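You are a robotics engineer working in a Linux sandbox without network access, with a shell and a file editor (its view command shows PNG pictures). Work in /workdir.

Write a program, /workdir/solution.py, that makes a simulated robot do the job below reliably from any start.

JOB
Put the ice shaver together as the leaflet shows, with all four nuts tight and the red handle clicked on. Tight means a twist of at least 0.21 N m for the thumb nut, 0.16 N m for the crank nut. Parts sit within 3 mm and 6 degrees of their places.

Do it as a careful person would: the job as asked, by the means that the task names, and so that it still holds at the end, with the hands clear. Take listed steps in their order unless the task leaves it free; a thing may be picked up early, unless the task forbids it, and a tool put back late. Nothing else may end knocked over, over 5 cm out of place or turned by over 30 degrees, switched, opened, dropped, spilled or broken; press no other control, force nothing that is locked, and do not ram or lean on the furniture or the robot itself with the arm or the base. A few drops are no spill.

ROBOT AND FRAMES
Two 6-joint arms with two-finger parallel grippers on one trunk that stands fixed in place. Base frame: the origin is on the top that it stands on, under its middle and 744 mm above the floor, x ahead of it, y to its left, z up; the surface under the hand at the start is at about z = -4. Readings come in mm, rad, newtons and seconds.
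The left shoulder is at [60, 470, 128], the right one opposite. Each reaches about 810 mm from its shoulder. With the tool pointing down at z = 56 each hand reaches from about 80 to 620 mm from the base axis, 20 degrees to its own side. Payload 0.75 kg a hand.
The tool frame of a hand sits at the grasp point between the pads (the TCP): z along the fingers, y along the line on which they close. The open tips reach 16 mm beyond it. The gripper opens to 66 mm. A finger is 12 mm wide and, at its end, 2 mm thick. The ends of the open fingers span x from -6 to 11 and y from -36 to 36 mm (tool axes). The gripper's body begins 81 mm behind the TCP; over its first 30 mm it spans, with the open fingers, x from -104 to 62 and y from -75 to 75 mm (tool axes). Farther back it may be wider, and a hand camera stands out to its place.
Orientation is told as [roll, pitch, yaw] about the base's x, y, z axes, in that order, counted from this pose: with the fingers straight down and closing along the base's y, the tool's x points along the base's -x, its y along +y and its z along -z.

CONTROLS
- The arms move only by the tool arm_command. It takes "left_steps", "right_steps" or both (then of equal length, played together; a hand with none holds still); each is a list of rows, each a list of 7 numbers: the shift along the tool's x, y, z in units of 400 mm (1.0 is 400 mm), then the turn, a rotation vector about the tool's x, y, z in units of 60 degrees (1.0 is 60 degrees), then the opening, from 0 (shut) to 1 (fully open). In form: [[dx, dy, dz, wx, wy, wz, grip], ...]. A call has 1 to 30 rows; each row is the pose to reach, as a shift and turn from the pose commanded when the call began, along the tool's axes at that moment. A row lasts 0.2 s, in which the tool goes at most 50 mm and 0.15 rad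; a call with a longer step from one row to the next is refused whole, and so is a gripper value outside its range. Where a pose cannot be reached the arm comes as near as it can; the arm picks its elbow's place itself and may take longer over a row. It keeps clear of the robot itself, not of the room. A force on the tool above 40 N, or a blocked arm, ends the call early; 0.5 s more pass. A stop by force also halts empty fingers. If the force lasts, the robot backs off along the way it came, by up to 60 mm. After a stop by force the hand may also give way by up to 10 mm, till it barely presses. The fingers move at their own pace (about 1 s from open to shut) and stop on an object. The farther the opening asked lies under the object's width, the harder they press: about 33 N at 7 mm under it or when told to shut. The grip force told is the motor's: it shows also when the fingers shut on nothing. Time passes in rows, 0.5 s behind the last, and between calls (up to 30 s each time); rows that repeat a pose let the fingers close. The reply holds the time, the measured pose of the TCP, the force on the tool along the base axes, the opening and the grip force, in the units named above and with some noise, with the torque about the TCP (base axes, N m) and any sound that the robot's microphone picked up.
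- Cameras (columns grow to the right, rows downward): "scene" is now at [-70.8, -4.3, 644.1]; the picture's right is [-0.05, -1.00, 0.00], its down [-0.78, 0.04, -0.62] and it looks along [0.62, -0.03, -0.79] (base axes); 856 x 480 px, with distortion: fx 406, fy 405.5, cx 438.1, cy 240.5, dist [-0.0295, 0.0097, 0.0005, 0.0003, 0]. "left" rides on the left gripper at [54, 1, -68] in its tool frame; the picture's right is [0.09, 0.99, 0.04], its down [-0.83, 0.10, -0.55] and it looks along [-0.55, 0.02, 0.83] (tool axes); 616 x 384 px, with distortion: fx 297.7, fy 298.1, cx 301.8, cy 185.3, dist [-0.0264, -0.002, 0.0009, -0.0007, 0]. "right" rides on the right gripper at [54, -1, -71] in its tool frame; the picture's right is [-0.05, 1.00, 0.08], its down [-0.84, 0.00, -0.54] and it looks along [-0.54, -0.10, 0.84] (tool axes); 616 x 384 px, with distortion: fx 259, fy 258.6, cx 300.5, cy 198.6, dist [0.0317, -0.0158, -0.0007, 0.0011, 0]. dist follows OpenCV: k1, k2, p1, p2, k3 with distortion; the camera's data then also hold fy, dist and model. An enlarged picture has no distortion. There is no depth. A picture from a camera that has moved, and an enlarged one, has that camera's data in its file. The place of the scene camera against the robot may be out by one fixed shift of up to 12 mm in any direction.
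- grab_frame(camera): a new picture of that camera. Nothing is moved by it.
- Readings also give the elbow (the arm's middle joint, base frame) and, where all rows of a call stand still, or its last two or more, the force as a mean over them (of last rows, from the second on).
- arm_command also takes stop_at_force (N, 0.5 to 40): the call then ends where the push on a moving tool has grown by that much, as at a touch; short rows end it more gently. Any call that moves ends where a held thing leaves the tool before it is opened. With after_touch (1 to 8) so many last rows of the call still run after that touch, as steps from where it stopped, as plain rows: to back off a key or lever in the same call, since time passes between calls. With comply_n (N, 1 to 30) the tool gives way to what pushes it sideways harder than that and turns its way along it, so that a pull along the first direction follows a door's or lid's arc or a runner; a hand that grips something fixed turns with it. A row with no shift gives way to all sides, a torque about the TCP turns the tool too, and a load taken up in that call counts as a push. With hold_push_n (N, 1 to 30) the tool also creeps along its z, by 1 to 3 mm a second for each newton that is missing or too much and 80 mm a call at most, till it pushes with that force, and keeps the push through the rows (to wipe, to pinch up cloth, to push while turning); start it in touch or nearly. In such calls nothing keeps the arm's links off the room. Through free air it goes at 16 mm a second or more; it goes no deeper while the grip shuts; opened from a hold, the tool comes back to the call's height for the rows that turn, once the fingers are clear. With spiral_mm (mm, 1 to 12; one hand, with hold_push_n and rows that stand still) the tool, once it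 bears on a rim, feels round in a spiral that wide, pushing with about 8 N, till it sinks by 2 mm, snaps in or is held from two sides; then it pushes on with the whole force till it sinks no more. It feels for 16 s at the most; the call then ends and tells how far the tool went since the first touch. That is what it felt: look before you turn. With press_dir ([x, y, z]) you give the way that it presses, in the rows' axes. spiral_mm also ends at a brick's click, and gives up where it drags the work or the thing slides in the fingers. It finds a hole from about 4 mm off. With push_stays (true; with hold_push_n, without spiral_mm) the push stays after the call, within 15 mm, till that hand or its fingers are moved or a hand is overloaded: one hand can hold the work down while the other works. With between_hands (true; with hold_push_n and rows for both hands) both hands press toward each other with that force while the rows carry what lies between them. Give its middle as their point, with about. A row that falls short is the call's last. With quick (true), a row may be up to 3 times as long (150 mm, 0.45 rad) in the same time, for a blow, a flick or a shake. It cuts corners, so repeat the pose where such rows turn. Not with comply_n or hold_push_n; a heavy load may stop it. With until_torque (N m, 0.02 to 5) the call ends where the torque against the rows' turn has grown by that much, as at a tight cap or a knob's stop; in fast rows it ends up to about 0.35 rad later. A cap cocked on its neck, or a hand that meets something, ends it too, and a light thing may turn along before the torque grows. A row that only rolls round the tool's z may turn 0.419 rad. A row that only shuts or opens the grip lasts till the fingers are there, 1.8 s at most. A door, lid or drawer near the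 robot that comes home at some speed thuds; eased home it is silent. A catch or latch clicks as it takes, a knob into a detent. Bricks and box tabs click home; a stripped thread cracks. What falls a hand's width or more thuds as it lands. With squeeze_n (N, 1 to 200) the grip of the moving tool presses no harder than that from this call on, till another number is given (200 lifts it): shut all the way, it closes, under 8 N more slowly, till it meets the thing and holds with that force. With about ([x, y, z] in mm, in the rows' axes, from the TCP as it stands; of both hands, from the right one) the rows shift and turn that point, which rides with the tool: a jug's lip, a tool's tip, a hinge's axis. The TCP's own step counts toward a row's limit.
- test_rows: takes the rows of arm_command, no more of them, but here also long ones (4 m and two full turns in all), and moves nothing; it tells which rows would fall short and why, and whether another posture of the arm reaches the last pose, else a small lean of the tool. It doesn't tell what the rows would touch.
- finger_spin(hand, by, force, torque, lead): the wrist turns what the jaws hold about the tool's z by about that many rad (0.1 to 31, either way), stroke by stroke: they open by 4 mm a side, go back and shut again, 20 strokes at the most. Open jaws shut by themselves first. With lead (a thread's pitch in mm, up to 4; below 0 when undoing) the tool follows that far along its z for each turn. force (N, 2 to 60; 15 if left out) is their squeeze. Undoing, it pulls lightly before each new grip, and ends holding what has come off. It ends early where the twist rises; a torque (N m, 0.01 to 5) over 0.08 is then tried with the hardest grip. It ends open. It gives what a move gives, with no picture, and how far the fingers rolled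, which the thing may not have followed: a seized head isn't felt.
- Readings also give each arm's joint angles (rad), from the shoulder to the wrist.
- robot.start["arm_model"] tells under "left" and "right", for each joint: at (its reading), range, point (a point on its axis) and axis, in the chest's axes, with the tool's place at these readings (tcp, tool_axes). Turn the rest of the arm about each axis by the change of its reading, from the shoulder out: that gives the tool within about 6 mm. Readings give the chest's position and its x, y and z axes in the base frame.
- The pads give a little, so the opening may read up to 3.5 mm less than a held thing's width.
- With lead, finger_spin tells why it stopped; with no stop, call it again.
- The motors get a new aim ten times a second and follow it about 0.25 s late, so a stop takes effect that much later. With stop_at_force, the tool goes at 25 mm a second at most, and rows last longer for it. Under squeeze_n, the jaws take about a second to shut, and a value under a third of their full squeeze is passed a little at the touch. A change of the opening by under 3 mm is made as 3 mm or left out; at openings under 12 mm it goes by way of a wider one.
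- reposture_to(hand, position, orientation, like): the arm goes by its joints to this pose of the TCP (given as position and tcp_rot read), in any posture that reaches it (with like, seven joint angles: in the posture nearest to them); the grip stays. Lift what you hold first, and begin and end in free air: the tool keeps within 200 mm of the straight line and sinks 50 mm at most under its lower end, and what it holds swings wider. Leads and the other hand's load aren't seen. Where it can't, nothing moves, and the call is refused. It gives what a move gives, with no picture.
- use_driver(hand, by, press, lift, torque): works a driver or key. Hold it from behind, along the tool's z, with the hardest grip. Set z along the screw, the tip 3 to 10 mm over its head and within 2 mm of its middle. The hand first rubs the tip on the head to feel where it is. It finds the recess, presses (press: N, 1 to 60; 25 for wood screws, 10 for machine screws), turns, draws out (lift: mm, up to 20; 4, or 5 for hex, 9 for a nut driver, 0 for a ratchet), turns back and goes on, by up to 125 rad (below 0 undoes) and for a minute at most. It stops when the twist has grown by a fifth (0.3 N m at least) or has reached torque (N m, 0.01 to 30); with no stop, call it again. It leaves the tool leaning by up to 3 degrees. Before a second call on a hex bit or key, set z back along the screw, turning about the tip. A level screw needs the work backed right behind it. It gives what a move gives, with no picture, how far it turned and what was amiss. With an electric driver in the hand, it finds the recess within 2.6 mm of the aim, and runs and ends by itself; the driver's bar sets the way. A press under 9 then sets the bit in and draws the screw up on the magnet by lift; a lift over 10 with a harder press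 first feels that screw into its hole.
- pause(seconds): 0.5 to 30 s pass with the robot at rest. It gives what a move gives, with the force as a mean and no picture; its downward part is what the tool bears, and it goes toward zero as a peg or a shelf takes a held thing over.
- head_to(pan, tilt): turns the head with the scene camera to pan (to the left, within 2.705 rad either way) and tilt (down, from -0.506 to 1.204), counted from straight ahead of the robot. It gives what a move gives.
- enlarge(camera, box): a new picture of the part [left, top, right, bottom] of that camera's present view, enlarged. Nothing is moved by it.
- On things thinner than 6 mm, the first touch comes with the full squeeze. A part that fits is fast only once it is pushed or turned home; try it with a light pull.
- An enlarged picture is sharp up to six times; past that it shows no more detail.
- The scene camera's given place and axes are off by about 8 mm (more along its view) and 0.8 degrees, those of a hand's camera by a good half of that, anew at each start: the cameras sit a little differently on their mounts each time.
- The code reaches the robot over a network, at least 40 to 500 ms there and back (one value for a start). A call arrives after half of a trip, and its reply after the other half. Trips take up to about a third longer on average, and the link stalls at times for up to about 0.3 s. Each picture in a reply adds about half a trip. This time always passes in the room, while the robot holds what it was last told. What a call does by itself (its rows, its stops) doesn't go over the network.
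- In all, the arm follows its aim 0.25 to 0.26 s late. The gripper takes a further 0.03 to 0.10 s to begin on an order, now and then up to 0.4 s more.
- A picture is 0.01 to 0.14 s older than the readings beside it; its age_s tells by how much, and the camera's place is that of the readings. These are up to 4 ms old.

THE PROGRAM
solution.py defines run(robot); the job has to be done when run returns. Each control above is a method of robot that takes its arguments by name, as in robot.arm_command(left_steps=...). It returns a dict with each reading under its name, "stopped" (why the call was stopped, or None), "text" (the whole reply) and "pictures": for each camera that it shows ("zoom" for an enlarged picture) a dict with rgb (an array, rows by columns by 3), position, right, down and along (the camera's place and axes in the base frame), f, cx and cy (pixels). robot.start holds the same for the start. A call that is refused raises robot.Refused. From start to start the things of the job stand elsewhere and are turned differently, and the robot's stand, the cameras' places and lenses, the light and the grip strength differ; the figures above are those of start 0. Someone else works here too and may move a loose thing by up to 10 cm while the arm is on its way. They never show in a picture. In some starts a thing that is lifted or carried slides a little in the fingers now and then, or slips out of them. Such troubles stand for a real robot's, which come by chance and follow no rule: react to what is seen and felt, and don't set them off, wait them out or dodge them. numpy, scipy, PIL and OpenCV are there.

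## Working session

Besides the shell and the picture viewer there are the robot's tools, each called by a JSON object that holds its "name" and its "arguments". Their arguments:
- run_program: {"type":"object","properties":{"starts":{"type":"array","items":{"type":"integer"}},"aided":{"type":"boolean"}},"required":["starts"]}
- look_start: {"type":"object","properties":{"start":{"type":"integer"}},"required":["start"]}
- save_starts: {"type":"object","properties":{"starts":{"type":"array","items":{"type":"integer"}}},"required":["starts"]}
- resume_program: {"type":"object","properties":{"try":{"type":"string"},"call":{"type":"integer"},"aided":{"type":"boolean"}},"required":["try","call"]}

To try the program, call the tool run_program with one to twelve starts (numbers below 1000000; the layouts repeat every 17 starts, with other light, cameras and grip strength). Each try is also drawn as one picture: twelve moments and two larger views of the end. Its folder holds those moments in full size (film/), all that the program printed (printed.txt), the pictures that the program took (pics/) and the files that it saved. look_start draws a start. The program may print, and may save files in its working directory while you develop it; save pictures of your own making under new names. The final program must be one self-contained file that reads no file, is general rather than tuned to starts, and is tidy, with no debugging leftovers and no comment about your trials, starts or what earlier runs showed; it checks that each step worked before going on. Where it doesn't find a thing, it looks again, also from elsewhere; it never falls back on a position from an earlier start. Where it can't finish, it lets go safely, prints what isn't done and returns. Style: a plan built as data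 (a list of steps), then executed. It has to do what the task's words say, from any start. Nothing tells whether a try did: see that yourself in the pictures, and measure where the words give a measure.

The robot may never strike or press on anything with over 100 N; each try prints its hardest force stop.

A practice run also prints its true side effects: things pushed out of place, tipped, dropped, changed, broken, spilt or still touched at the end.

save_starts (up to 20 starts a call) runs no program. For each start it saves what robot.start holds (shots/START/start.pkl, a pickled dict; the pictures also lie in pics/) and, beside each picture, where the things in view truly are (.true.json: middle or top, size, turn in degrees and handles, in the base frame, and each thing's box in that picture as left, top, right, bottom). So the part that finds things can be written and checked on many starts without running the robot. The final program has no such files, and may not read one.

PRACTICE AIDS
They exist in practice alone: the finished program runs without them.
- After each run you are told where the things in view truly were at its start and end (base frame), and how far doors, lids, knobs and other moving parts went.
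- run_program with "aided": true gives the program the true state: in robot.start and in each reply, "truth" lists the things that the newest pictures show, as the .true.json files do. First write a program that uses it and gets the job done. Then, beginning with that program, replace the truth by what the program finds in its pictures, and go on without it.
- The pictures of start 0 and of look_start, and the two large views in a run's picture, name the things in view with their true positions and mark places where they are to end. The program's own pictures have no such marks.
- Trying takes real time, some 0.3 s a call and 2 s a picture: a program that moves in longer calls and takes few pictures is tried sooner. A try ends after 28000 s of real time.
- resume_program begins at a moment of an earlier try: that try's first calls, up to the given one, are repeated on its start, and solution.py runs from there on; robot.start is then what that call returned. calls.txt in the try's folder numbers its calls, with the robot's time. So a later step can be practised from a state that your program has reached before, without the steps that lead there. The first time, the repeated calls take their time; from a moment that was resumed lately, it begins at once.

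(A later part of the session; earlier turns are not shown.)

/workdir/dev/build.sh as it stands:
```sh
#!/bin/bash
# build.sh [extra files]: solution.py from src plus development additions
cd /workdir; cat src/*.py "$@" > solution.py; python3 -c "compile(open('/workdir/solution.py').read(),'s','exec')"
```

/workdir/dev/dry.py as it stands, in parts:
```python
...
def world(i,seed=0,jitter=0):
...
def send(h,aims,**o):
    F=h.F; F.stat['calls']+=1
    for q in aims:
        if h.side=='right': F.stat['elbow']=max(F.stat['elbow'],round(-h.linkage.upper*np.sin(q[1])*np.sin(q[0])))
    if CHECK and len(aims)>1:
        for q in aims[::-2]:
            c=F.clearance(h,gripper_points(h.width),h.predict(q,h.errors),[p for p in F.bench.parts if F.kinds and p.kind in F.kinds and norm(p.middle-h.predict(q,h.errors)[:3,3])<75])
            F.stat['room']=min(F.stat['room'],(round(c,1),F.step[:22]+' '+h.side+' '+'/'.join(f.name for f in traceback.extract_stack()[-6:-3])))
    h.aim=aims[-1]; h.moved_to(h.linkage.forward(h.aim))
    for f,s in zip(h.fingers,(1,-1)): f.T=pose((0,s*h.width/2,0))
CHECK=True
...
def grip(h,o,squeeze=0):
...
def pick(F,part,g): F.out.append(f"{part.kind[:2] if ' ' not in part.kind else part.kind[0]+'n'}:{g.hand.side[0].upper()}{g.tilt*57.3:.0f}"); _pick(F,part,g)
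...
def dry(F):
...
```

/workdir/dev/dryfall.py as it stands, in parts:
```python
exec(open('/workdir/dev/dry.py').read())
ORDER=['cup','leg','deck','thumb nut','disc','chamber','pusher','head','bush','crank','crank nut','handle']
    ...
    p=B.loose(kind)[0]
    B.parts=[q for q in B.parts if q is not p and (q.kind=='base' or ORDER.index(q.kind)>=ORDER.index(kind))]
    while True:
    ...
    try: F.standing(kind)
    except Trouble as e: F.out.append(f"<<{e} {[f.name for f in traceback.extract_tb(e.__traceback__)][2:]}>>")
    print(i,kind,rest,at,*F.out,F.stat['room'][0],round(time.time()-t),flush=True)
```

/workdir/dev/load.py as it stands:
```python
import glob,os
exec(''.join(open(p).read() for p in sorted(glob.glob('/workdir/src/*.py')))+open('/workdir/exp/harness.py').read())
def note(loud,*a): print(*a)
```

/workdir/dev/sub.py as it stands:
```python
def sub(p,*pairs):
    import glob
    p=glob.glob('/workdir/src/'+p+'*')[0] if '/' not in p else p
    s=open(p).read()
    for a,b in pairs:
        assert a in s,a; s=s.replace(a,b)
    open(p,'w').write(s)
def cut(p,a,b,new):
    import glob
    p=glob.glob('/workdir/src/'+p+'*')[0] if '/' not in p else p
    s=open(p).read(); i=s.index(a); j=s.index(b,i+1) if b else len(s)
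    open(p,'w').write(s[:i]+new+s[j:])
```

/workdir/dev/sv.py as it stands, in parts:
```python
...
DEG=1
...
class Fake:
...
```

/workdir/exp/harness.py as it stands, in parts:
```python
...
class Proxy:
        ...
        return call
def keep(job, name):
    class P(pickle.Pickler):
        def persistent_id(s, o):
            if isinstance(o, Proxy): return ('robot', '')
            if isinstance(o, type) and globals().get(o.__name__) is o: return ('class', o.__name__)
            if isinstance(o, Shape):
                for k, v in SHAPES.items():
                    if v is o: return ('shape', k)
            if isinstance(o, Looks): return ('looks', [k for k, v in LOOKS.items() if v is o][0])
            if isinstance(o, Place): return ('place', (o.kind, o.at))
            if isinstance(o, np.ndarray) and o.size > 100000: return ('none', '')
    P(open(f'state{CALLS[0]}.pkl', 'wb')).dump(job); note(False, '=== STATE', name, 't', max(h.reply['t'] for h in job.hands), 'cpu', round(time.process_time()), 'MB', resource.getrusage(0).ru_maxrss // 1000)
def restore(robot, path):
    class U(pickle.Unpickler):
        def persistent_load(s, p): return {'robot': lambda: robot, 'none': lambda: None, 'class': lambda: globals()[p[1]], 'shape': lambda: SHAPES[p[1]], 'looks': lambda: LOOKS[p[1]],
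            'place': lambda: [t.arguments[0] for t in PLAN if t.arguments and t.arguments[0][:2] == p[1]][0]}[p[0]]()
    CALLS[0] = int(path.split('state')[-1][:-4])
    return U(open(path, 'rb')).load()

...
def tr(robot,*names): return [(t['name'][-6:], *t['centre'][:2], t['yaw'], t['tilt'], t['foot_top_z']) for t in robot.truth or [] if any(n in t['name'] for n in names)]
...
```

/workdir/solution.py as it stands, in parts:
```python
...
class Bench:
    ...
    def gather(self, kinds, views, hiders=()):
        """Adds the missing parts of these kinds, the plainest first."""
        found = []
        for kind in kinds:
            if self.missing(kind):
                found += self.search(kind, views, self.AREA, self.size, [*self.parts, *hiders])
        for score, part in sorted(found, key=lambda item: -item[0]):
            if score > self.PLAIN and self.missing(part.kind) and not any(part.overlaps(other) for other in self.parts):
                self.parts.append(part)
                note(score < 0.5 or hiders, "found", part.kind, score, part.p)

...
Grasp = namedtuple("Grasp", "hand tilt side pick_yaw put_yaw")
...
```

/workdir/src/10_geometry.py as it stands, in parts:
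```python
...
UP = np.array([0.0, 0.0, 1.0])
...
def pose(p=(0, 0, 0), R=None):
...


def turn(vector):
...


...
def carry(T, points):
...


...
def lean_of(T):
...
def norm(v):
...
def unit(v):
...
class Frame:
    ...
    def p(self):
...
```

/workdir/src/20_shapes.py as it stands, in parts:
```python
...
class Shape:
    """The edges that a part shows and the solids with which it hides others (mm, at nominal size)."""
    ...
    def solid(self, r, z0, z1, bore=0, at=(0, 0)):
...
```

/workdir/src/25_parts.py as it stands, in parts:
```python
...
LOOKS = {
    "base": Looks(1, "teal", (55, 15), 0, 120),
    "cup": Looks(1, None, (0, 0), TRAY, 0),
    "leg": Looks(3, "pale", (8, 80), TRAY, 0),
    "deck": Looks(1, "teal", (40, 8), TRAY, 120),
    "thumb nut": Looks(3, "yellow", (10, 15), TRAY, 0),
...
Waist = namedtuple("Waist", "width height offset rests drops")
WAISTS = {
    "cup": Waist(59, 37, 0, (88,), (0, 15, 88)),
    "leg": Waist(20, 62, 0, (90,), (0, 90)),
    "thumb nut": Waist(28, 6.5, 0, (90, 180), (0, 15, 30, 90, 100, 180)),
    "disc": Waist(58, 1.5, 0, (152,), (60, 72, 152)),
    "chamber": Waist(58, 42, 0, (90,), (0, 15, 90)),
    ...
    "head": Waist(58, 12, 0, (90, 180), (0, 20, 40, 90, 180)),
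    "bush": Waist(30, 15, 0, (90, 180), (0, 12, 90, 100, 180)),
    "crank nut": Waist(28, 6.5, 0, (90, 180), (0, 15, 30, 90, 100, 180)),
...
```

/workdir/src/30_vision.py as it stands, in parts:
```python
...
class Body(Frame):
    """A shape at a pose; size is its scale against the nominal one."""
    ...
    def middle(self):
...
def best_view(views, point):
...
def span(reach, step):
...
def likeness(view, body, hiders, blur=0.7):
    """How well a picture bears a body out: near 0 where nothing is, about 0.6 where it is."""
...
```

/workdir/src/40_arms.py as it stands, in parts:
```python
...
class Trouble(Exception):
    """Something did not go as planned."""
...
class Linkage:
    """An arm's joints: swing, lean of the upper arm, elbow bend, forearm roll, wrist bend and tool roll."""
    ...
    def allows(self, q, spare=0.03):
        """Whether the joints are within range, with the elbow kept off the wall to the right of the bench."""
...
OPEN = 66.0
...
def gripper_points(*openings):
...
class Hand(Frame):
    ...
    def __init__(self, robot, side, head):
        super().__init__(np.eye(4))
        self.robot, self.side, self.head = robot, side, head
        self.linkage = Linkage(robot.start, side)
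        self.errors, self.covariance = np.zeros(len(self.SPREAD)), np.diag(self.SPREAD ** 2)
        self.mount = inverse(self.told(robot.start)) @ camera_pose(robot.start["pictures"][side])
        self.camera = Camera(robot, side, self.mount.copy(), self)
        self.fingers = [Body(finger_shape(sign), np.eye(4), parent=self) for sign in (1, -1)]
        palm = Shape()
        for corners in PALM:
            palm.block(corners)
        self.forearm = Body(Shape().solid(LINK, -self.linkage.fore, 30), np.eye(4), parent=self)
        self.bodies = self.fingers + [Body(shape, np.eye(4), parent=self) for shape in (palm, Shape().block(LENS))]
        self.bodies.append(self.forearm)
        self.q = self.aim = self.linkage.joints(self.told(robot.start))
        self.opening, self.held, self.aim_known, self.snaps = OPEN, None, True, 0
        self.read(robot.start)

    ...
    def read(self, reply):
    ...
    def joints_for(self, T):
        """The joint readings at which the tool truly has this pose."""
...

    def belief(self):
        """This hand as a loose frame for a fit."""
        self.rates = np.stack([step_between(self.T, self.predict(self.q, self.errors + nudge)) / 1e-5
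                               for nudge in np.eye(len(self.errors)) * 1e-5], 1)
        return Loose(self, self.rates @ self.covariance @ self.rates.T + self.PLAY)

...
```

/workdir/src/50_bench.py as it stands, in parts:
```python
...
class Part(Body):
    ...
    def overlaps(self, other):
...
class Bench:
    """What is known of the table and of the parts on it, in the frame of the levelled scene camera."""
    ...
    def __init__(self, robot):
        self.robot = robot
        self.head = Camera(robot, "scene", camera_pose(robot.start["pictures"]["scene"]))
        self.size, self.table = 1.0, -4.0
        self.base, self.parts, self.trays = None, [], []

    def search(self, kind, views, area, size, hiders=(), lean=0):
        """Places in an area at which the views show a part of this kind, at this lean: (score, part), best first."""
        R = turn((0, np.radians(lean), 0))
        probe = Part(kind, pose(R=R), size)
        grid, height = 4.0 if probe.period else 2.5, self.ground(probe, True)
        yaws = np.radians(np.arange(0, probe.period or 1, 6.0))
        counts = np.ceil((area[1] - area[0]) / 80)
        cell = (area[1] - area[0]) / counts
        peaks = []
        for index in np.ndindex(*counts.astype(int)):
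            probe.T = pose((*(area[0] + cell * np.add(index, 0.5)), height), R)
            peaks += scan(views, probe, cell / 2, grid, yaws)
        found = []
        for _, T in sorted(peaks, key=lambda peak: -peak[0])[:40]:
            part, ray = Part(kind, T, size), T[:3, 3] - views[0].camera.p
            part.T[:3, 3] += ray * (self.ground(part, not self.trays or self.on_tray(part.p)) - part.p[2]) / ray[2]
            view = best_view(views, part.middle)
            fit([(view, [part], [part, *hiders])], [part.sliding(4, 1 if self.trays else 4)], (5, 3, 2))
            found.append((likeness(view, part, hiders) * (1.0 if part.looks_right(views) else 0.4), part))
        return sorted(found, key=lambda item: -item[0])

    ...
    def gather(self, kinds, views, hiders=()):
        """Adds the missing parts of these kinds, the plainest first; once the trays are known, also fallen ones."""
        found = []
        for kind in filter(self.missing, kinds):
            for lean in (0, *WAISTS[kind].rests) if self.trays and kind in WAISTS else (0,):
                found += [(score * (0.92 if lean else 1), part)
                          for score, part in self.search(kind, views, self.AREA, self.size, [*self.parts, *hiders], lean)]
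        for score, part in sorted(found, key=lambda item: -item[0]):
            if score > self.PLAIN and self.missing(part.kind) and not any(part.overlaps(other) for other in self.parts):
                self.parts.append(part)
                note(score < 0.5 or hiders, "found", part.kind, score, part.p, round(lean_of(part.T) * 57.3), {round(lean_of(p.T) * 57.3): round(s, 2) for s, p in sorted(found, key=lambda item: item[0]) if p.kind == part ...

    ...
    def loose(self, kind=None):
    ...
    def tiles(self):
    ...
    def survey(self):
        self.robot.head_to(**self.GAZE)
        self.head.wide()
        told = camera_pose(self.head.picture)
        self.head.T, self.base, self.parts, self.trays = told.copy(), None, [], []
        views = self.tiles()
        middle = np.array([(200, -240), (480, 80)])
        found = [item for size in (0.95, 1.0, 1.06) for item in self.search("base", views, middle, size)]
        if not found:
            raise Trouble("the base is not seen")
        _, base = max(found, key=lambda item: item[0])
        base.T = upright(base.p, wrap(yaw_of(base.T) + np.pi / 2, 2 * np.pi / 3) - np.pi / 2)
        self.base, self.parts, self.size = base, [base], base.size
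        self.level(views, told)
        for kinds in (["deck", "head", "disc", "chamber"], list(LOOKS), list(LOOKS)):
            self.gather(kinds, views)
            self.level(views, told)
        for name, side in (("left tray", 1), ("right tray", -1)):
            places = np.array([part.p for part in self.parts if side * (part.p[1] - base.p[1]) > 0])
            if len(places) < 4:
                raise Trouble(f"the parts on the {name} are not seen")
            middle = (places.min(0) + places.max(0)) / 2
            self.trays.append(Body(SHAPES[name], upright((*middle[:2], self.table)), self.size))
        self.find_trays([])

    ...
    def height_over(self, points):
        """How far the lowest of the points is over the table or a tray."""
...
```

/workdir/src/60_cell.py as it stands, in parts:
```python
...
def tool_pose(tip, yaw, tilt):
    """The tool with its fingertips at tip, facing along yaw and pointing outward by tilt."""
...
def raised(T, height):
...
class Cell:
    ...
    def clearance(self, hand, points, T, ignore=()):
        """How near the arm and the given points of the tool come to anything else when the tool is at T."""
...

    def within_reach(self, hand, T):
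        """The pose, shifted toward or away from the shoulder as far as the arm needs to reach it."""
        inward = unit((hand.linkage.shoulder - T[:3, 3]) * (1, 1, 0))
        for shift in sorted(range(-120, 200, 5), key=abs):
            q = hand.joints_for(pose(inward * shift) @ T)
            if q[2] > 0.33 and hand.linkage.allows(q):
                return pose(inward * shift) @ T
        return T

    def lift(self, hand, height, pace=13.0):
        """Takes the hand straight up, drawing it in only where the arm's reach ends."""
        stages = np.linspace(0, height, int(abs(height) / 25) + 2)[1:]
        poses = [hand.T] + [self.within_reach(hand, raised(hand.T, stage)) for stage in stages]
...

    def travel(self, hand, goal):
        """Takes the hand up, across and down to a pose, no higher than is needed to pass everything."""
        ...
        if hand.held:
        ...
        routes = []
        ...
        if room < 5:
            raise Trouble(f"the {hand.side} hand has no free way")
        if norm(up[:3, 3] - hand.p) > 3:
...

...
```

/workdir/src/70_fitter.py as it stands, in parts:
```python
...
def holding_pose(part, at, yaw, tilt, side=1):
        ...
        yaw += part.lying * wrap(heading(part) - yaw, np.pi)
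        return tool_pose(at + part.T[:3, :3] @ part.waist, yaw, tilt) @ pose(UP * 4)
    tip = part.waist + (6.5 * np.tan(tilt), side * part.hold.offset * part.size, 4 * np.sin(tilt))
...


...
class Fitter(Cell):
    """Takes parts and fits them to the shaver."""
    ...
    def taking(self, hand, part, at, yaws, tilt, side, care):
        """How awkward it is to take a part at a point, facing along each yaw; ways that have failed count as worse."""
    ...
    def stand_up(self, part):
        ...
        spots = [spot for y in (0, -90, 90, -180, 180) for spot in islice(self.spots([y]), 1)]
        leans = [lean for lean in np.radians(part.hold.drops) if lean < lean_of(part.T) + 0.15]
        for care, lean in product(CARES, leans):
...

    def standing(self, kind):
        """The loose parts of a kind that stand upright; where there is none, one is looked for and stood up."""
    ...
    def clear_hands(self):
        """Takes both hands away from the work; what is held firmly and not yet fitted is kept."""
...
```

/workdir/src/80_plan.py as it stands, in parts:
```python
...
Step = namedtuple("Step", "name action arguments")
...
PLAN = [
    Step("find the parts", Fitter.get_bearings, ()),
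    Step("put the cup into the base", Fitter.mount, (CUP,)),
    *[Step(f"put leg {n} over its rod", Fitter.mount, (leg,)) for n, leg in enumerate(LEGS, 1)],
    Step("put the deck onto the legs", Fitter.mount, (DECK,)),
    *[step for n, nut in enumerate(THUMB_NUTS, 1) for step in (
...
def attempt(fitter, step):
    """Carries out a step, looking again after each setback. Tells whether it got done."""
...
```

```bash
cd /workdir; python3 - <<'EOF'
exec(open('/workdir/dev/sub.py').read())
cut('60','    def within_reach','    def lift','''    def within_reach(self, hand, T):
        """The pose, pointed less toward the shoulder and then shifted toward or away from it, as the arm needs."""
        inward = unit((hand.linkage.shoulder - T[:3, 3]) * (1, 1, 0))
        while T[:3, 2] @ inward > 0.08 and not hand.reaches(T):
            T = pose(T[:3, 3], turn(0.04 * np.cross(UP, inward)) @ T[:3, :3])
        poses = (pose(inward * shift) @ T for shift in sorted(range(-120, 200, 5), key=abs))
        return next(filter(hand.reaches, poses), T)

''')
sub('40',('''    def belief(self):''','''    def reaches(self, T):
        q = self.joints_for(T)
        return q[2] > 0.33 and self.linkage.allows(q)

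    def belief(self):'''))
sub('/workdir/dev/dryfall.py',("ORDER.index(q.kind)>=ORDER.index(kind)","ORDER.index(q.kind)>ORDER.index(kind)"),("F.stat['room'][0],","F.stat['room'][0],F.stat.get('lim'),"))
sub('/workdir/dev/dry.py',("    if CHECK and","    F.stat['lim']=min(F.stat.get('lim',9),round(min(min(*(q-Linkage.LOW),*(Linkage.HIGH-q)) for q in aims),2))\n    if CHECK and"))
EOF
(python3 dev/dryfall.py 1 > /tmp/a.txt 2>&1 &  python3 dev/dryfall.py 2 > /tmp/b.txt 2>&1; wait); cat /tmp/a.txt /tmp/b.txt; python3 -c "
import pickle; s=pickle.load(open('shots/0/start.pkl','rb')); print(s['arm_model']['right']['range'], s['arm_model']['right']['at'], s['right_joint angles'])"
```

```text
8 cup 88 [285.  33.  31.] cu:L30>15 20.7 0.03 6
8 leg 90 [442. 215.  12.] le:L-40>90! le:L-20>0 1.9 0.03 4
7 thumb nut 90 [322. 278.  18.] tn:L-45>0 9.5 0.11 3
13 thumb nut 180 [193. 256.   5.] tn:L-40>90 tn:L50>0 10.7 0.03 25
4 disc 152 [ 371. -267.   15.] di:R-45>60!!! -2.0 0.03 3
9 chamber 90 [ 352. -306.   31.] ch:R40>0 4.0 0.03 2
7 pusher 102 [ 351. -479.   18.] pu:R-25>0 9.7 0.04 2
10 head 90 [ 366. -307.   25.] he:R50>0 8.4 0.04 4
15 head 180 [ 261. -395.   15.] he:R-40>90 he:R35>20 7.6 0.05 22
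12 bush 90 [ 330. -304.   20.] bu:R-45>0 3.8 0.12 3
3 bush 180 [ 314. -354.   17.] bu:R-40>90 bu:R50>0 6.3 0.04 19
9 crank nut 90 [376. 258.  16.] cn:L-45>0 14.3 0.09 2
0 crank nut 180 [283. 305.  11.] cn:L50>90 cn:L-40 <<the left hand has no free way ['stand_up', 'sd', 'set_down', 'travel']>> 7.2 0.03 22
3 handle 80 [ 252. -449.   10.] ha:R-40>0!!! -1.9 0.06 3
14 cup 88 [267. -27.  30.] cu:L35>0 15.4 0.03 4
4 leg 90 [429. 302.  15.] le:L35>0 8.8 0.03 4
14 thumb nut 90 [260. 290.  22.] tn:L-15>30 2.5 0.08 4
0 thumb nut 180 [ 275. -362.   11.] tn:R-10>180! tn:R-40>90 tn:L-40 <<the left hand has no free way ['stand_up', 'sd', 'set_down', 'travel']>> 1.7 0.06 70
5 disc 152 [ 391. -273.   14.] di:R-25>72 1.6 0.09 4
5 chamber 90 [ 373. -370.   32.] ch:R-10>15 5.4 0.09 5
10 pusher 102 [ 352. -450.   11.] pu:R0>102 pu:L5>102 pu:L-35>0 20.6 0.04 8
8 head 90 [ 491. -324.   23.] he:R-40>0 15.9 0.03 3
13 head 180 [ 428. -235.   15.] he:R45>90 he:R-25>20 4.4 0.03 24
6 bush 90 [ 351. -352.   20.] bu:R50>0 1.5 0.04 1
9 bush 180 [ 319. -241.   13.] bu:R-40>90 bu:L-40>0 7.1 0.1 19
8 crank nut 90 [210. 206.   8.] cn:L50>0 7.3 0.03 3
1 crank nut 180 [268. 211.  17.] cn:L50>90 cn:L-40>15 10.6 0.03 23
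11 handle 80 [ 257. -466.   18.] ha:R-20>0 1.7 0.24 2
[[-3.05433, 3.05433], [-1.81514, 1.22173], [0.0, 0.0], [0.03491, 3.10669], [-3.05433, 3.05433], [-1.8326, 2.19911], [-3.05433, 3.05433]] [0.86254, 0.03334, 0.0, 1.35525, -0.00035, 1.77378, 0.85696] [0.862, 0.033, 0.0, 1.356, 0.0, 1.773, 0.857]
```

```bash
cd /workdir; python3 - <<'EOF'
exec(open('/workdir/dev/sub.py').read())
sub('25',('Waist(28, 6.5','Waist(28, 5.5'),('Waist(30, 15,','Waist(30, 13.5,'))
sub('70',('yaw, tilt) @ pose(UP * 4)','yaw, tilt) @ pose(UP * 5)'),("if lean < lean_of(part.T) + 0.15]","if -0.15 < lean_of(part.T) - lean < 2]"))
sub('60',('''            raise Trouble(f"the {hand.side} hand has no free way")''','''            note(True, "way", [round(r[0]) for r in routes], hand.q, hand.joints_for(goal), routes[0][2][-1], routes[-1][2][-1])
            raise Trouble(f"the {hand.side} hand has no free way")'''))
sub('/workdir/dev/dryfall.py',("F.out.append(f\"<<{e}","F.out.append(f\"<<{e} {LOG[-1]}"))
EOF
(python3 dev/dryfall.py 1 > /tmp/a.txt 2>&1 &  python3 dev/dryfall.py 2 > /tmp/b.txt 2>&1; wait); grep -h '<<' /tmp/a.txt /tmp/b.txt;(python3 dev/dryfall.py 3 > /tmp/a.txt 2>&1 &  python3 dev/dryfall.py 4 > /tmp/b.txt 2>&1; wait); cat /tmp/a.txt /tmp/b.txt
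```

```text
0 crank nut 180 [283. 305.  11.] cn:L50>90 cn:L-40 <<the left hand has no free way ('way', [-9, -13, -15, -17, -18, -19, -19, -20, -20, -20, -19, -18, -16], array([-1.53, -0.05,  2.51,  1.53,  0.31,  1.24]), array([-1.42,  0.95,  0.9 , -0.11,  0.67,  0.22]), array([-1.42,  0.95,  0.9 , -0.11,  0.67,  0.22]), array([-1.42,  0.78,  0.4 , -0.07,  1.34,  0.14])) ['stand_up', 'sd', 'set_down', 'travel']>> 6.5 0.03 9
0 thumb nut 180 [ 275. -362.   11.] tn:R-10>180! tn:R-40>90 tn:L-40 <<the left hand has no free way ('way', [-9, -13, -15, -17, -18, -19, -19, -20, -20, -20, -19, -18, -16], array([-1.53, -0.05,  2.51,  1.53,  0.31,  1.24]), array([-1.42,  0.95,  0.9 , -0.11,  0.67,  0.22]), array([-1.42,  0.95,  0.9 , -0.11,  0.67,  0.22]), array([-1.42,  0.78,  0.4 , -0.07,  1.34,  0.14])) ['stand_up', 'sd', 'set_down', 'travel']>> 1.6 0.06 34
13 cup 88 [300. 105.  34.] cu:L45>0 14.9 0.04 4
1 leg 90 [416. 463.  11.] le:L35>0 26.1 0.04 4
7 thumb nut 90 [291. 254.  18.] tn:L-45>0 8.8 0.1 4
6 thumb nut 180 [281. 277.  13.] tn:L50>90 tn:L25>30 4.5 0.03 12
5 disc 152 [ 379. -310.   14.] di:R-25>72 3.4 0.04 6
11 chamber 90 [ 381. -360.   36.] ch:R-45>0 18.0 0.03 4
0 pusher 102 [ 436. -409.   17.] pu:R45>0 7.3 0.04 4
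15 head 90 [ 268. -482.   34.] he:R-45>0 14.7 -0.03 3
15 head 180 [ 287. -466.   15.] he:R-40>90 he:R35>20 8.2 0.03 10
3 bush 90 [ 392. -228.   22.] bu:R50>0 10.5 0.04 3
16 bush 180 [ 404. -313.   16.] bu:R50>90 bu:R-40>0 7.5 0.03 9
10 crank nut 90 [ 233. -438.   11.] cn:R20>30 3.7 0.04 3
7 crank nut 180 [ 299. -384.   11.] cn:R50>90 cn:R-40>15 8.0 0.05 8
8 handle 80 [ 230. -446.   15.] ha:R0>80 ha:R-40>0 1.9 0.06 2
12 cup 88 [326.  59.  34.] cu:L-30>0 13.0 0.09 4
16 leg 90 [447. 285.  15.] le:L35>0 19.9 0.03 4
3 thumb nut 90 [328. 253.  20.] tn:L50>0 21.3 0.03 3
11 thumb nut 180 [323. 301.  13.] tn:L50>90 tn:L50>0 9.4 0.04 10
16 disc 152 [ 423. -308.   15.] di:R-5>152 di:L50>60 3.8 0.03 6
15 chamber 90 [253.  75.  34.] ch:L40>0 13.5 0.04 4
9 pusher 102 [ 367. -415.   16.] pu:R-30>0 15.1 0.05 3
3 head 90 [ 336. -395.   37.] he:R50>0 21.7 0.04 4
0 head 180 [ 323. -359.   14.] he:R-35>90 he:R-45 <<the right hand has no free way ('way', [-41, -32, -30, -30, -29, -28, -28, -29, -29, -29, -29, -28, -29], array([ 1.88,  0.32,  2.04, -0.85,  1.2 , -0.83]), array([ 1.46,  0.89,  1.11,  0.21,  0.37, -0.34]), array([ 1.46,  0.88,  1.1 ,  0.2 ,  0.39, -0.33]), array([ 1.46,  0.84,  0.36,  0.06,  1.17, -0.15])) ['stand_up', 'sd', 'set_down', 'travel']>> 14.7 0.05 11
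6 bush 90 [ 355. -311.   20.] bu:R-15>90 bu:R-40>0 3.9 0.03 4
14 bush 180 [ 387. -290.   19.] bu:R50>90 bu:R50>0 11.8 0.03 8
6 crank nut 90 [294. 192.  19.] cn:L-45>0 10.8 0.04 2
12 crank nut 180 [321. 227.  12.] cn:L50>90 cn:L45>15 14.1 0.03 8
1 handle 80 [ 281. -426.   21.] ha:R-35>0 32.0 0.15 3
```

```bash
cd /workdir; cat > exp/drop.py <<'EOF'
TRIALS = {0: 'thumb nut:130,leg:90,crank:0', 1: 'leg:90,head:130,deck:0', 2: 'bush:130,chamber:90,pusher:0', 3: 'handle:90,crank nut:90,leg:0',
          4: 'pusher:90,thumb nut:130,cup:0', 5: 'cup:90,disc:130,chamber:0', 6: 'thumb nut:90,handle:90,disc:0', 7: 'chamber:90,bush:90,handle:0',
          8: 'head:90,leg:90,crank:0', 9: 'disc:130,pusher:90,bush:0', 10: 'crank nut:130,cup:90,head:0', 11: 'leg:0,thumb nut:130,pusher:0'}
def take(F, part, tilts):
    hand = F.left if part.p[1] > F.bench.base.p[1] else F.right
    for care, tilt in product(CARES, np.radians(tilts)):
        c = F.taking(hand, part, part.p, YAWS, tilt, 1, care)
        if np.isfinite(c).any():
            F.pick(part, Grasp(hand, tilt, 1, YAWS[c.argmin()], 0, care)); return hand, tilt
    raise Trouble('no test grasp')
def drop(F, kind, lean):
    for h in F.hands:
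        if h.held: h.grip(OPEN); F.bench.parts.remove(h.held); h.held = None; return
    part = F.standing(kind)[0]; at = part.p
    hand, tilt = take(F, part, (-30, -20, -10, 0) if lean else (0, 10, 20))
    if lean:
        way = at - hand.linkage.shoulder; t = min(np.radians(lean) + tilt, 1.75); goals = []
        for h, aside, back in product((50, 65, 80, 95, 110, 130, 160), span(1.2, 0.3), (0, 40, 80)):
            T = tool_pose(at + UP * h + (0, -back * np.sign(hand.linkage.shoulder[1]), 0), np.arctan2(way[1], way[0]) + aside, t)
            pts = np.vstack([gripper_points(OPEN), carry(part.T, part.shape.corners * part.size)])
            if hand.reaches(T) and hand.reaches(raised(T, 40)) and F.clearance(hand, pts, T) > 10 and F.bench.height_over(carry(T, pts)) > 10: F.travel(hand, T); break
        else: F.lift(hand, 100); h = -1
        note(True, 'DROP', kind, h, lean_of(part.world()) * 57.3)
    else: F.lift(hand, 90)
    hand.grip(OPEN); F.bench.parts.remove(part); hand.held = None
def check(F, kind):
    for h in F.hands:
        if h.held: return
    n = len([p for p in F.bench.loose(kind) if not p.fallen])
    if n < LOOKS[kind].count:
        others = [p for p in F.bench.loose(kind) if not p.fallen]; _loose = Bench.loose
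        Bench.loose = lambda B, k=None: [p for p in _loose(B, k) if not (k and p in others)]
        try: F.standing(kind)
        finally: Bench.loose = _loose
def run(robot):
    global TRIES
    TRIES = 3
    robot = Proxy(robot); F = Fitter(robot)
    try:
        attempt(F, PLAN[0])
        for trial in TRIALS[int(os.getcwd().split('start')[-1])].split(','):
            kind, lean = trial.split(':')
            attempt(F, Step('drop ' + trial, drop, (kind, int(lean))))
            attempt(F, Step('review', Fitter.recover, (False,)))
            note(True, 'FELL', trial, tr(robot, kind.replace('head', 'r head')))
            ok = attempt(F, Step('stand ' + trial, check, (kind,)))
            note(True, 'STOOD', trial, ok, tr(robot, kind.replace('head', 'r head')))
    except Exception: note(True, 'CRASH', traceback.format_exc()[-600:])
EOF
cat > /tmp/dd.py <<'EOF'
exec(open('/workdir/dev/dry.py').read()); import os
exec(open('/workdir/exp/drop.py').read())
for i in map(int,sys.argv[1:]):
    F=world(i); F.out=[]; F.step='x'
    for trial in TRIALS[i].split(','):
        kind,lean=trial.split(':'); F.kinds=[kind]; LOG.clear()
        try: drop(F,kind,int(lean)); F.clear_hands(); print(i,trial,[l[2:] for l in LOG if l[0]=='DROP'],F.stat['room'][0],F.stat['lim'])
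        except Trouble as e:
            print(i,trial,e,[f.name for f in traceback.extract_tb(e.__traceback__)][1:]); F=world(i); F.out=[]; F.step='x'
EOF
(python3 /tmp/dd.py 0 1 2 3 4 5 > /tmp/a.txt 2>&1 &  python3 /tmp/dd.py 6 7 8 9 10 11 > /tmp/b.txt 2>&1; wait); cat /tmp/a.txt /tmp/b.txt
```

```text
0 thumb nut:130 [(95, np.float64(130.0095759810576))] 7.0 0.09
0 leg:90 [(50, np.float64(90.00662952534758))] 7.0 0.04
0 crank:0 [] 7.0 0.04
1 leg:90 [(50, np.float64(90.00662952534759))] 23.1 0.19
1 head:130 [(130, np.float64(130.0095759810576))] 6.3 0.03
1 deck:0 [] 6.3 0.03
2 bush:130 [(130, np.float64(130.0095759810576))] 15.2 0.03
2 chamber:90 [(50, np.float64(90.00662952534758))] 15.2 0.03
2 pusher:0 [] 13.2 0.03
3 handle:90 [(50, np.float64(90.00662952534759))] 14.1 0.03
3 crank nut:90 [(50, np.float64(90.00662952534756))] 5.8 0.03
3 leg:0 [] 5.8 0.03
4 pusher:90 [(50, np.float64(90.00662952534755))] 16.9 0.04
4 thumb nut:130 [(95, np.float64(120.27647322785499))] 4.3 0.04
4 cup:0 [] 4.3 0.04
5 cup:90 [(50, np.float64(90.00662952534755))] 23.8 0.09
5 disc:130 [(110, np.float64(130.0095759810576))] 9.5 0.05
5 chamber:0 [] 9.5 0.05
6 thumb nut:90 [(50, np.float64(90.00662952534758))] 6.2 0.13
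6 handle:90 [(50, np.float64(90.00662952534755))] 6.2 0.13
6 disc:0 [] 6.2 0.13
7 chamber:90 [(50, np.float64(90.00662952534756))] 20.1 0.04
7 bush:90 [(50, np.float64(90.00662952534758))] 4.8 0.03
7 handle:0 [] 4.8 0.03
8 head:90 [(50, np.float64(90.0066295253476))] 12.4 0.04
8 leg:90 [(50, np.float64(90.0066295253476))] 12.4 0.04
8 crank:0 [] 11.5 0.04
9 disc:130 [(130, np.float64(130.00957598105757))] 9.4 0.2
9 pusher:90 [(50, np.float64(90.00662952534758))] 9.4 0.04
9 bush:0 [] 9.4 0.04
10 crank nut:130 the right arm does not reach there ['clear_hands', 'park', 'travel', 'lift', 'go']
10 cup:90 [(50, np.float64(90.00662952534759))] 35.5 0.05
10 head:0 [] 4.9 0.05
11 leg:0 [] 29.7 0.35
11 thumb nut:130 [(95, np.float64(130.00957598105757))] 11.9 0.08
11 pusher:0 [] 11.9 0.08
```

```bash
cd /workdir; cat > dev/fp.py <<'EOF'
import sys; args=sys.argv[1:]; sys.argv=sys.argv[:1]
exec(open('/workdir/dev/sv.py').read())
def note(*a): pass
for a in args:
    i=int(a)
    B=Bench(Fake(pickle.load(open(f'runs/008_start{i}/log.pkl','rb')))); B.survey(); vs=B.tiles(); print(i,len(B.parts))
    for k in WAISTS:
        if not B.loose(k): continue
        p=B.loose(k)[0]; B.parts.remove(p); t=time.time(); out=[]
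        for lean in (0,*WAISTS[k].rests):
            f=[(s,q) for s,q in B.search(k,vs,B.AREA,B.size,B.parts,lean) if not any(q.overlaps(o) for o in B.parts)]
            here=[round(float(s),2) for s,q in f if norm(q.middle-p.middle)<60][:1]; far=[(round(float(s),2),*q.middle[:2].round().tolist()) for s,q in f if norm(q.middle-p.middle)>=60][:1]
            out.append(f'{lean}: {here} {far}')
        print(' ',k,*out,round(time.time()-t),flush=True); B.parts.append(p)
EOF
(python3 dev/fp.py 0 > /tmp/a.txt 2>&1 &  python3 dev/fp.py 5 > /tmp/b.txt 2>&1; wait); cat /tmp/a.txt /tmp/b.txt
```

```text
0 17
  cup 0: [0.63] [(0.52, 361.0, 161.0)] 88: [0.58] [(0.59, 110.0, -505.0)] 19
  leg 0: [0.73] [(0.32, 267.0, 441.0)] 90: [] [(0.5, 338.0, 350.0)] 12
  thumb nut 0: [0.64] [(0.37, 387.0, -348.0)] 90: [0.32] [(0.44, 399.0, 317.0)] 180: [0.39] [(0.27, 241.0, -428.0)] 5
  disc 0: [0.62] [(0.47, 445.0, -370.0)] 152: [0.4] [(0.49, 302.0, 139.0)] 13
  chamber 0: [0.61] [(0.47, 311.0, -51.0)] 90: [0.25] [(0.57, 111.0, -468.0)] 17
  pusher 0: [0.59] [(0.25, 238.0, 432.0)] 102: [] [(0.34, 428.0, -440.0)] 17
  head 0: [0.71] [(0.24, 535.0, 112.0)] 90: [0.34] [(0.29, 303.0, -147.0)] 180: [0.34] [(0.19, 530.0, 238.0)] 12
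  bush 0: [0.66] [(0.32, 381.0, -342.0)] 90: [0.25] [(0.42, 332.0, 331.0)] 180: [0.34] [(0.22, 261.0, -205.0)] 5
  crank nut 0: [0.57] [(0.37, 426.0, -380.0)] 90: [0.35] [(0.55, 436.0, -445.0)] 180: [0.35] [(0.26, 534.0, 235.0)] 8
  handle 0: [0.56] [] 80: [0.4] [(0.22, 622.0, 363.0)] 1
5 17
  cup 0: [0.65] [(0.29, 551.0, 20.0)] 88: [0.41] [(0.49, 125.0, -490.0)] 19
  leg 0: [0.76] [(0.33, 339.0, 277.0)] 90: [0.51] [(0.43, 380.0, 361.0)] 5
  thumb nut 0: [0.62] [(0.31, 279.0, 69.0)] 90: [0.3] [(0.4, 474.0, 278.0)] 180: [0.38] [(0.24, 382.0, -270.0)] 4
  disc 0: [0.62] [(0.39, 408.0, -424.0)] 152: [0.44] [(0.54, 314.0, 90.0)] 5
  chamber 0: [0.63] [(0.46, 288.0, -95.0)] 90: [0.51] [(0.34, 262.0, 76.0)] 17
  pusher 0: [0.57] [(0.2, 515.0, -47.0)] 102: [] [(0.33, 398.0, -489.0)] 8
  head 0: [0.73] [(0.25, 404.0, -421.0)] 90: [0.33] [(0.42, 395.0, 142.0)] 180: [0.5] [(0.43, 317.0, -100.0)] 6
  bush 0: [0.66] [(0.23, 354.0, 49.0)] 90: [0.23] [(0.48, 370.0, 285.0)] 180: [0.36] [(0.22, 353.0, 45.0)] 5
  crank nut 0: [0.61] [(0.29, 147.0, -369.0)] 90: [0.35] [(0.47, 402.0, -494.0)] 180: [0.37] [(0.27, 328.0, 73.0)] 4
  handle 0: [0.58] [] 80: [0.34] [(0.16, 564.0, -4.0)] 1
```

```bash
cd /workdir; python3 - <<'EOF'
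exec(open('/workdir/dev/sub.py').read())
sub('40',('''        self.bodies.append(self.forearm)
''','''        self.bodies += [self.forearm, Body(Shape().solid(75, -130, 300), pose(self.linkage.shoulder))]
'''))
sub('50',('''        self.base, self.parts, self.trays = None, [], []

''','''        self.base, self.parts, self.trays, self.first_views = None, [], [], []

'''),('''        views = self.tiles()
        middle =''','''        views = self.first_views = self.tiles()
        middle ='''),
('''            for lean in (0, *WAISTS[kind].rests) if self.trays and kind in WAISTS else (0,):
                found += [(score * (0.92 if lean else 1), part)
                          for score, part in self.search(kind, views, self.AREA, self.size, [*self.parts, *hiders], lean)]
''','''            found += self.search(kind, views, self.AREA, self.size, hiders)
            for lean in WAISTS[kind].rests if self.trays and kind in WAISTS else ():
                found += [(0.92 * score, part) for score, part in self.search(kind, views, self.AREA, self.size, hiders, lean)
                          if likeness(best_view(self.first_views, part.middle), part, hiders) < 0.75 * score]
'''),('''        found = []
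        for kind in filter''','''        found, hiders = [], [*self.parts, *hiders]
        for kind in filter'''),
('''the plainest first; once the trays are known, also fallen ones."""''','''the plainest first.

        After the survey, fallen parts count too, unless the survey's own pictures showed much the same there.
        """'''))
sub('/workdir/exp/harness.py',("    return U(open(path, 'rb')).load()","""    F = U(open(path, 'rb')).load()
    for v in getattr(F.bench, 'first_views', []):
        if v.smooth is None: v.rgb = cv2.imdecode(np.frombuffer(v.jpg, np.uint8), 1); v.smooth = cv2.GaussianBlur(v.rgb.astype(np.float32), (0, 0), 0.8); v.blur = 0
    return F"""),
("def keep(job, name):\n","def keep(job, name):\n    for v in job.bench.first_views:\n        if not hasattr(v, 'jpg'): v.jpg = cv2.imencode('.jpg', v.rgb.astype(np.uint8))[1].tobytes()\n"))
sub('/workdir/exp/drop.py',("hand.reaches(raised(T, 40))","hand.reaches(raised(T, 40)) and hand.reaches(F.within_reach(hand, raised(T, 270 - T[2, 3])))"))
EOF
(python3 dev/dry.py 0 0 2 5 6 9 > /tmp/a.txt 2>&1 &  python3 dev/dry.py 0 0 10 12 16 11 > /tmp/b.txt 2>&1; wait); cat /tmp/a.txt /tmp/b.txt; dev/build.sh exp/harness.py exp/drop.py; df -h /workdir | tail -1
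```

```text
2 cu:R20 le:L0 le:R10 le:L20 le:L0 le:R0 de:R40 tn:L0 tn:R0 s0/286 tn:L10 s0/286 tn:L0 tn:R0 s0/286 di:R0 ch:R0 pu:R10 he:R10 bu:R10 cr:R10 cn:R10 ha:R10 s0/286 455 37 (np.float64(3.8), 'tighten thumb nut 1 right <module>/dry') 0.08
5 cu:R20 le:L0 le:R0 le:L20 le:L0 le:R0 de:R40 tn:L0 tn:R0 s0/286 tn:L10 s0/286 tn:L30 s0/286 di:R0 ch:R0 pu:R0 he:R0 bu:R0 cr:R0 cn:R0 ha:R10 s0/286 453 32 (np.float64(3.4), 'tighten thumb nut 1 right <module>/dry') 0.06
6 cu:R10 le:L0 le:R10 le:L20 le:L0 le:R0 de:R40 tn:L0 tn:R10 s0/286 tn:L20 s0/286 tn:R0 s0/286 di:R0 ch:R0 pu:R10 he:R10 bu:R10 cr:R10 cn:L0 cn:R10 ha:R0 s0/286 458 31 (np.float64(3.5), 'tighten thumb nut 1 right <module>/dry') 0.09
9 cu:R20 le:L0 le:R10 le:L20 le:L0 le:R0 de:R40 tn:L0 tn:R0 s0/286 tn:L10 s0/286 tn:R0 s0/286 di:R0 ch:R0 pu:R10 he:R10 bu:R10 cr:R10 cn:L0 cn:R10 ha:R20 s0/286 454 31 (np.float64(3.5), 'tighten thumb nut 1 right <module>/dry') 0.08
10 cu:R20 le:L0 le:R0 le:L20 le:L0 le:R0 de:R40 tn:R30 s0/286 tn:L10 s0/286 tn:L30 s0/286 di:R0 ch:R0 pu:R0 he:R0 bu:R0 cr:R0 cn:R0 ha:R10 s0/286 438 30 (np.float64(3.4), 'tighten thumb nut 1 right <module>/dry') 0.03
12 cu:R10 le:L0 le:R20 le:L20 le:L0 le:R0 de:R40 tn:R30 s0/286 tn:L20 s0/286 tn:R0 s0/286 di:R0 ch:R0 pu:R10 he:R10 bu:R10 cr:R10 cn:L0 cn:R10 ha:R10 s0/286 448 31 (np.float64(3.4), 'put thumb nut 2 onto i left fetch/pick/pick') 0.09
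16 cu:R20 le:L0 le:R20 le:L20 le:L0 le:R0 de:L40 tn:L0 tn:R10 s0/286 tn:L20 s6/172 tn:R0 s0/286 di:R0 ch:R10 pu:R20 he:R20 bu:R20 cr:R20 cn:R30 ha:R20 s6/115 483 28 (np.float64(3.6), 'tighten thumb nut 1 right <module>/dry') 0.08
11 cu:R20 le:L0 le:R10 le:L20 le:L0 le:R0 de:R40 tn:R30 s0/286 tn:L10 s0/286 tn:R0 s0/286 di:R0 ch:R0 pu:R10 he:R10 bu:R10 cr:R10 cn:L0 cn:R10 ha:R10 s0/286 442 32 (np.float64(3.8), 'tighten thumb nut 1 right <module>/dry') 0.02
/dev/vda        252G  6.9G   75G   9% /
```

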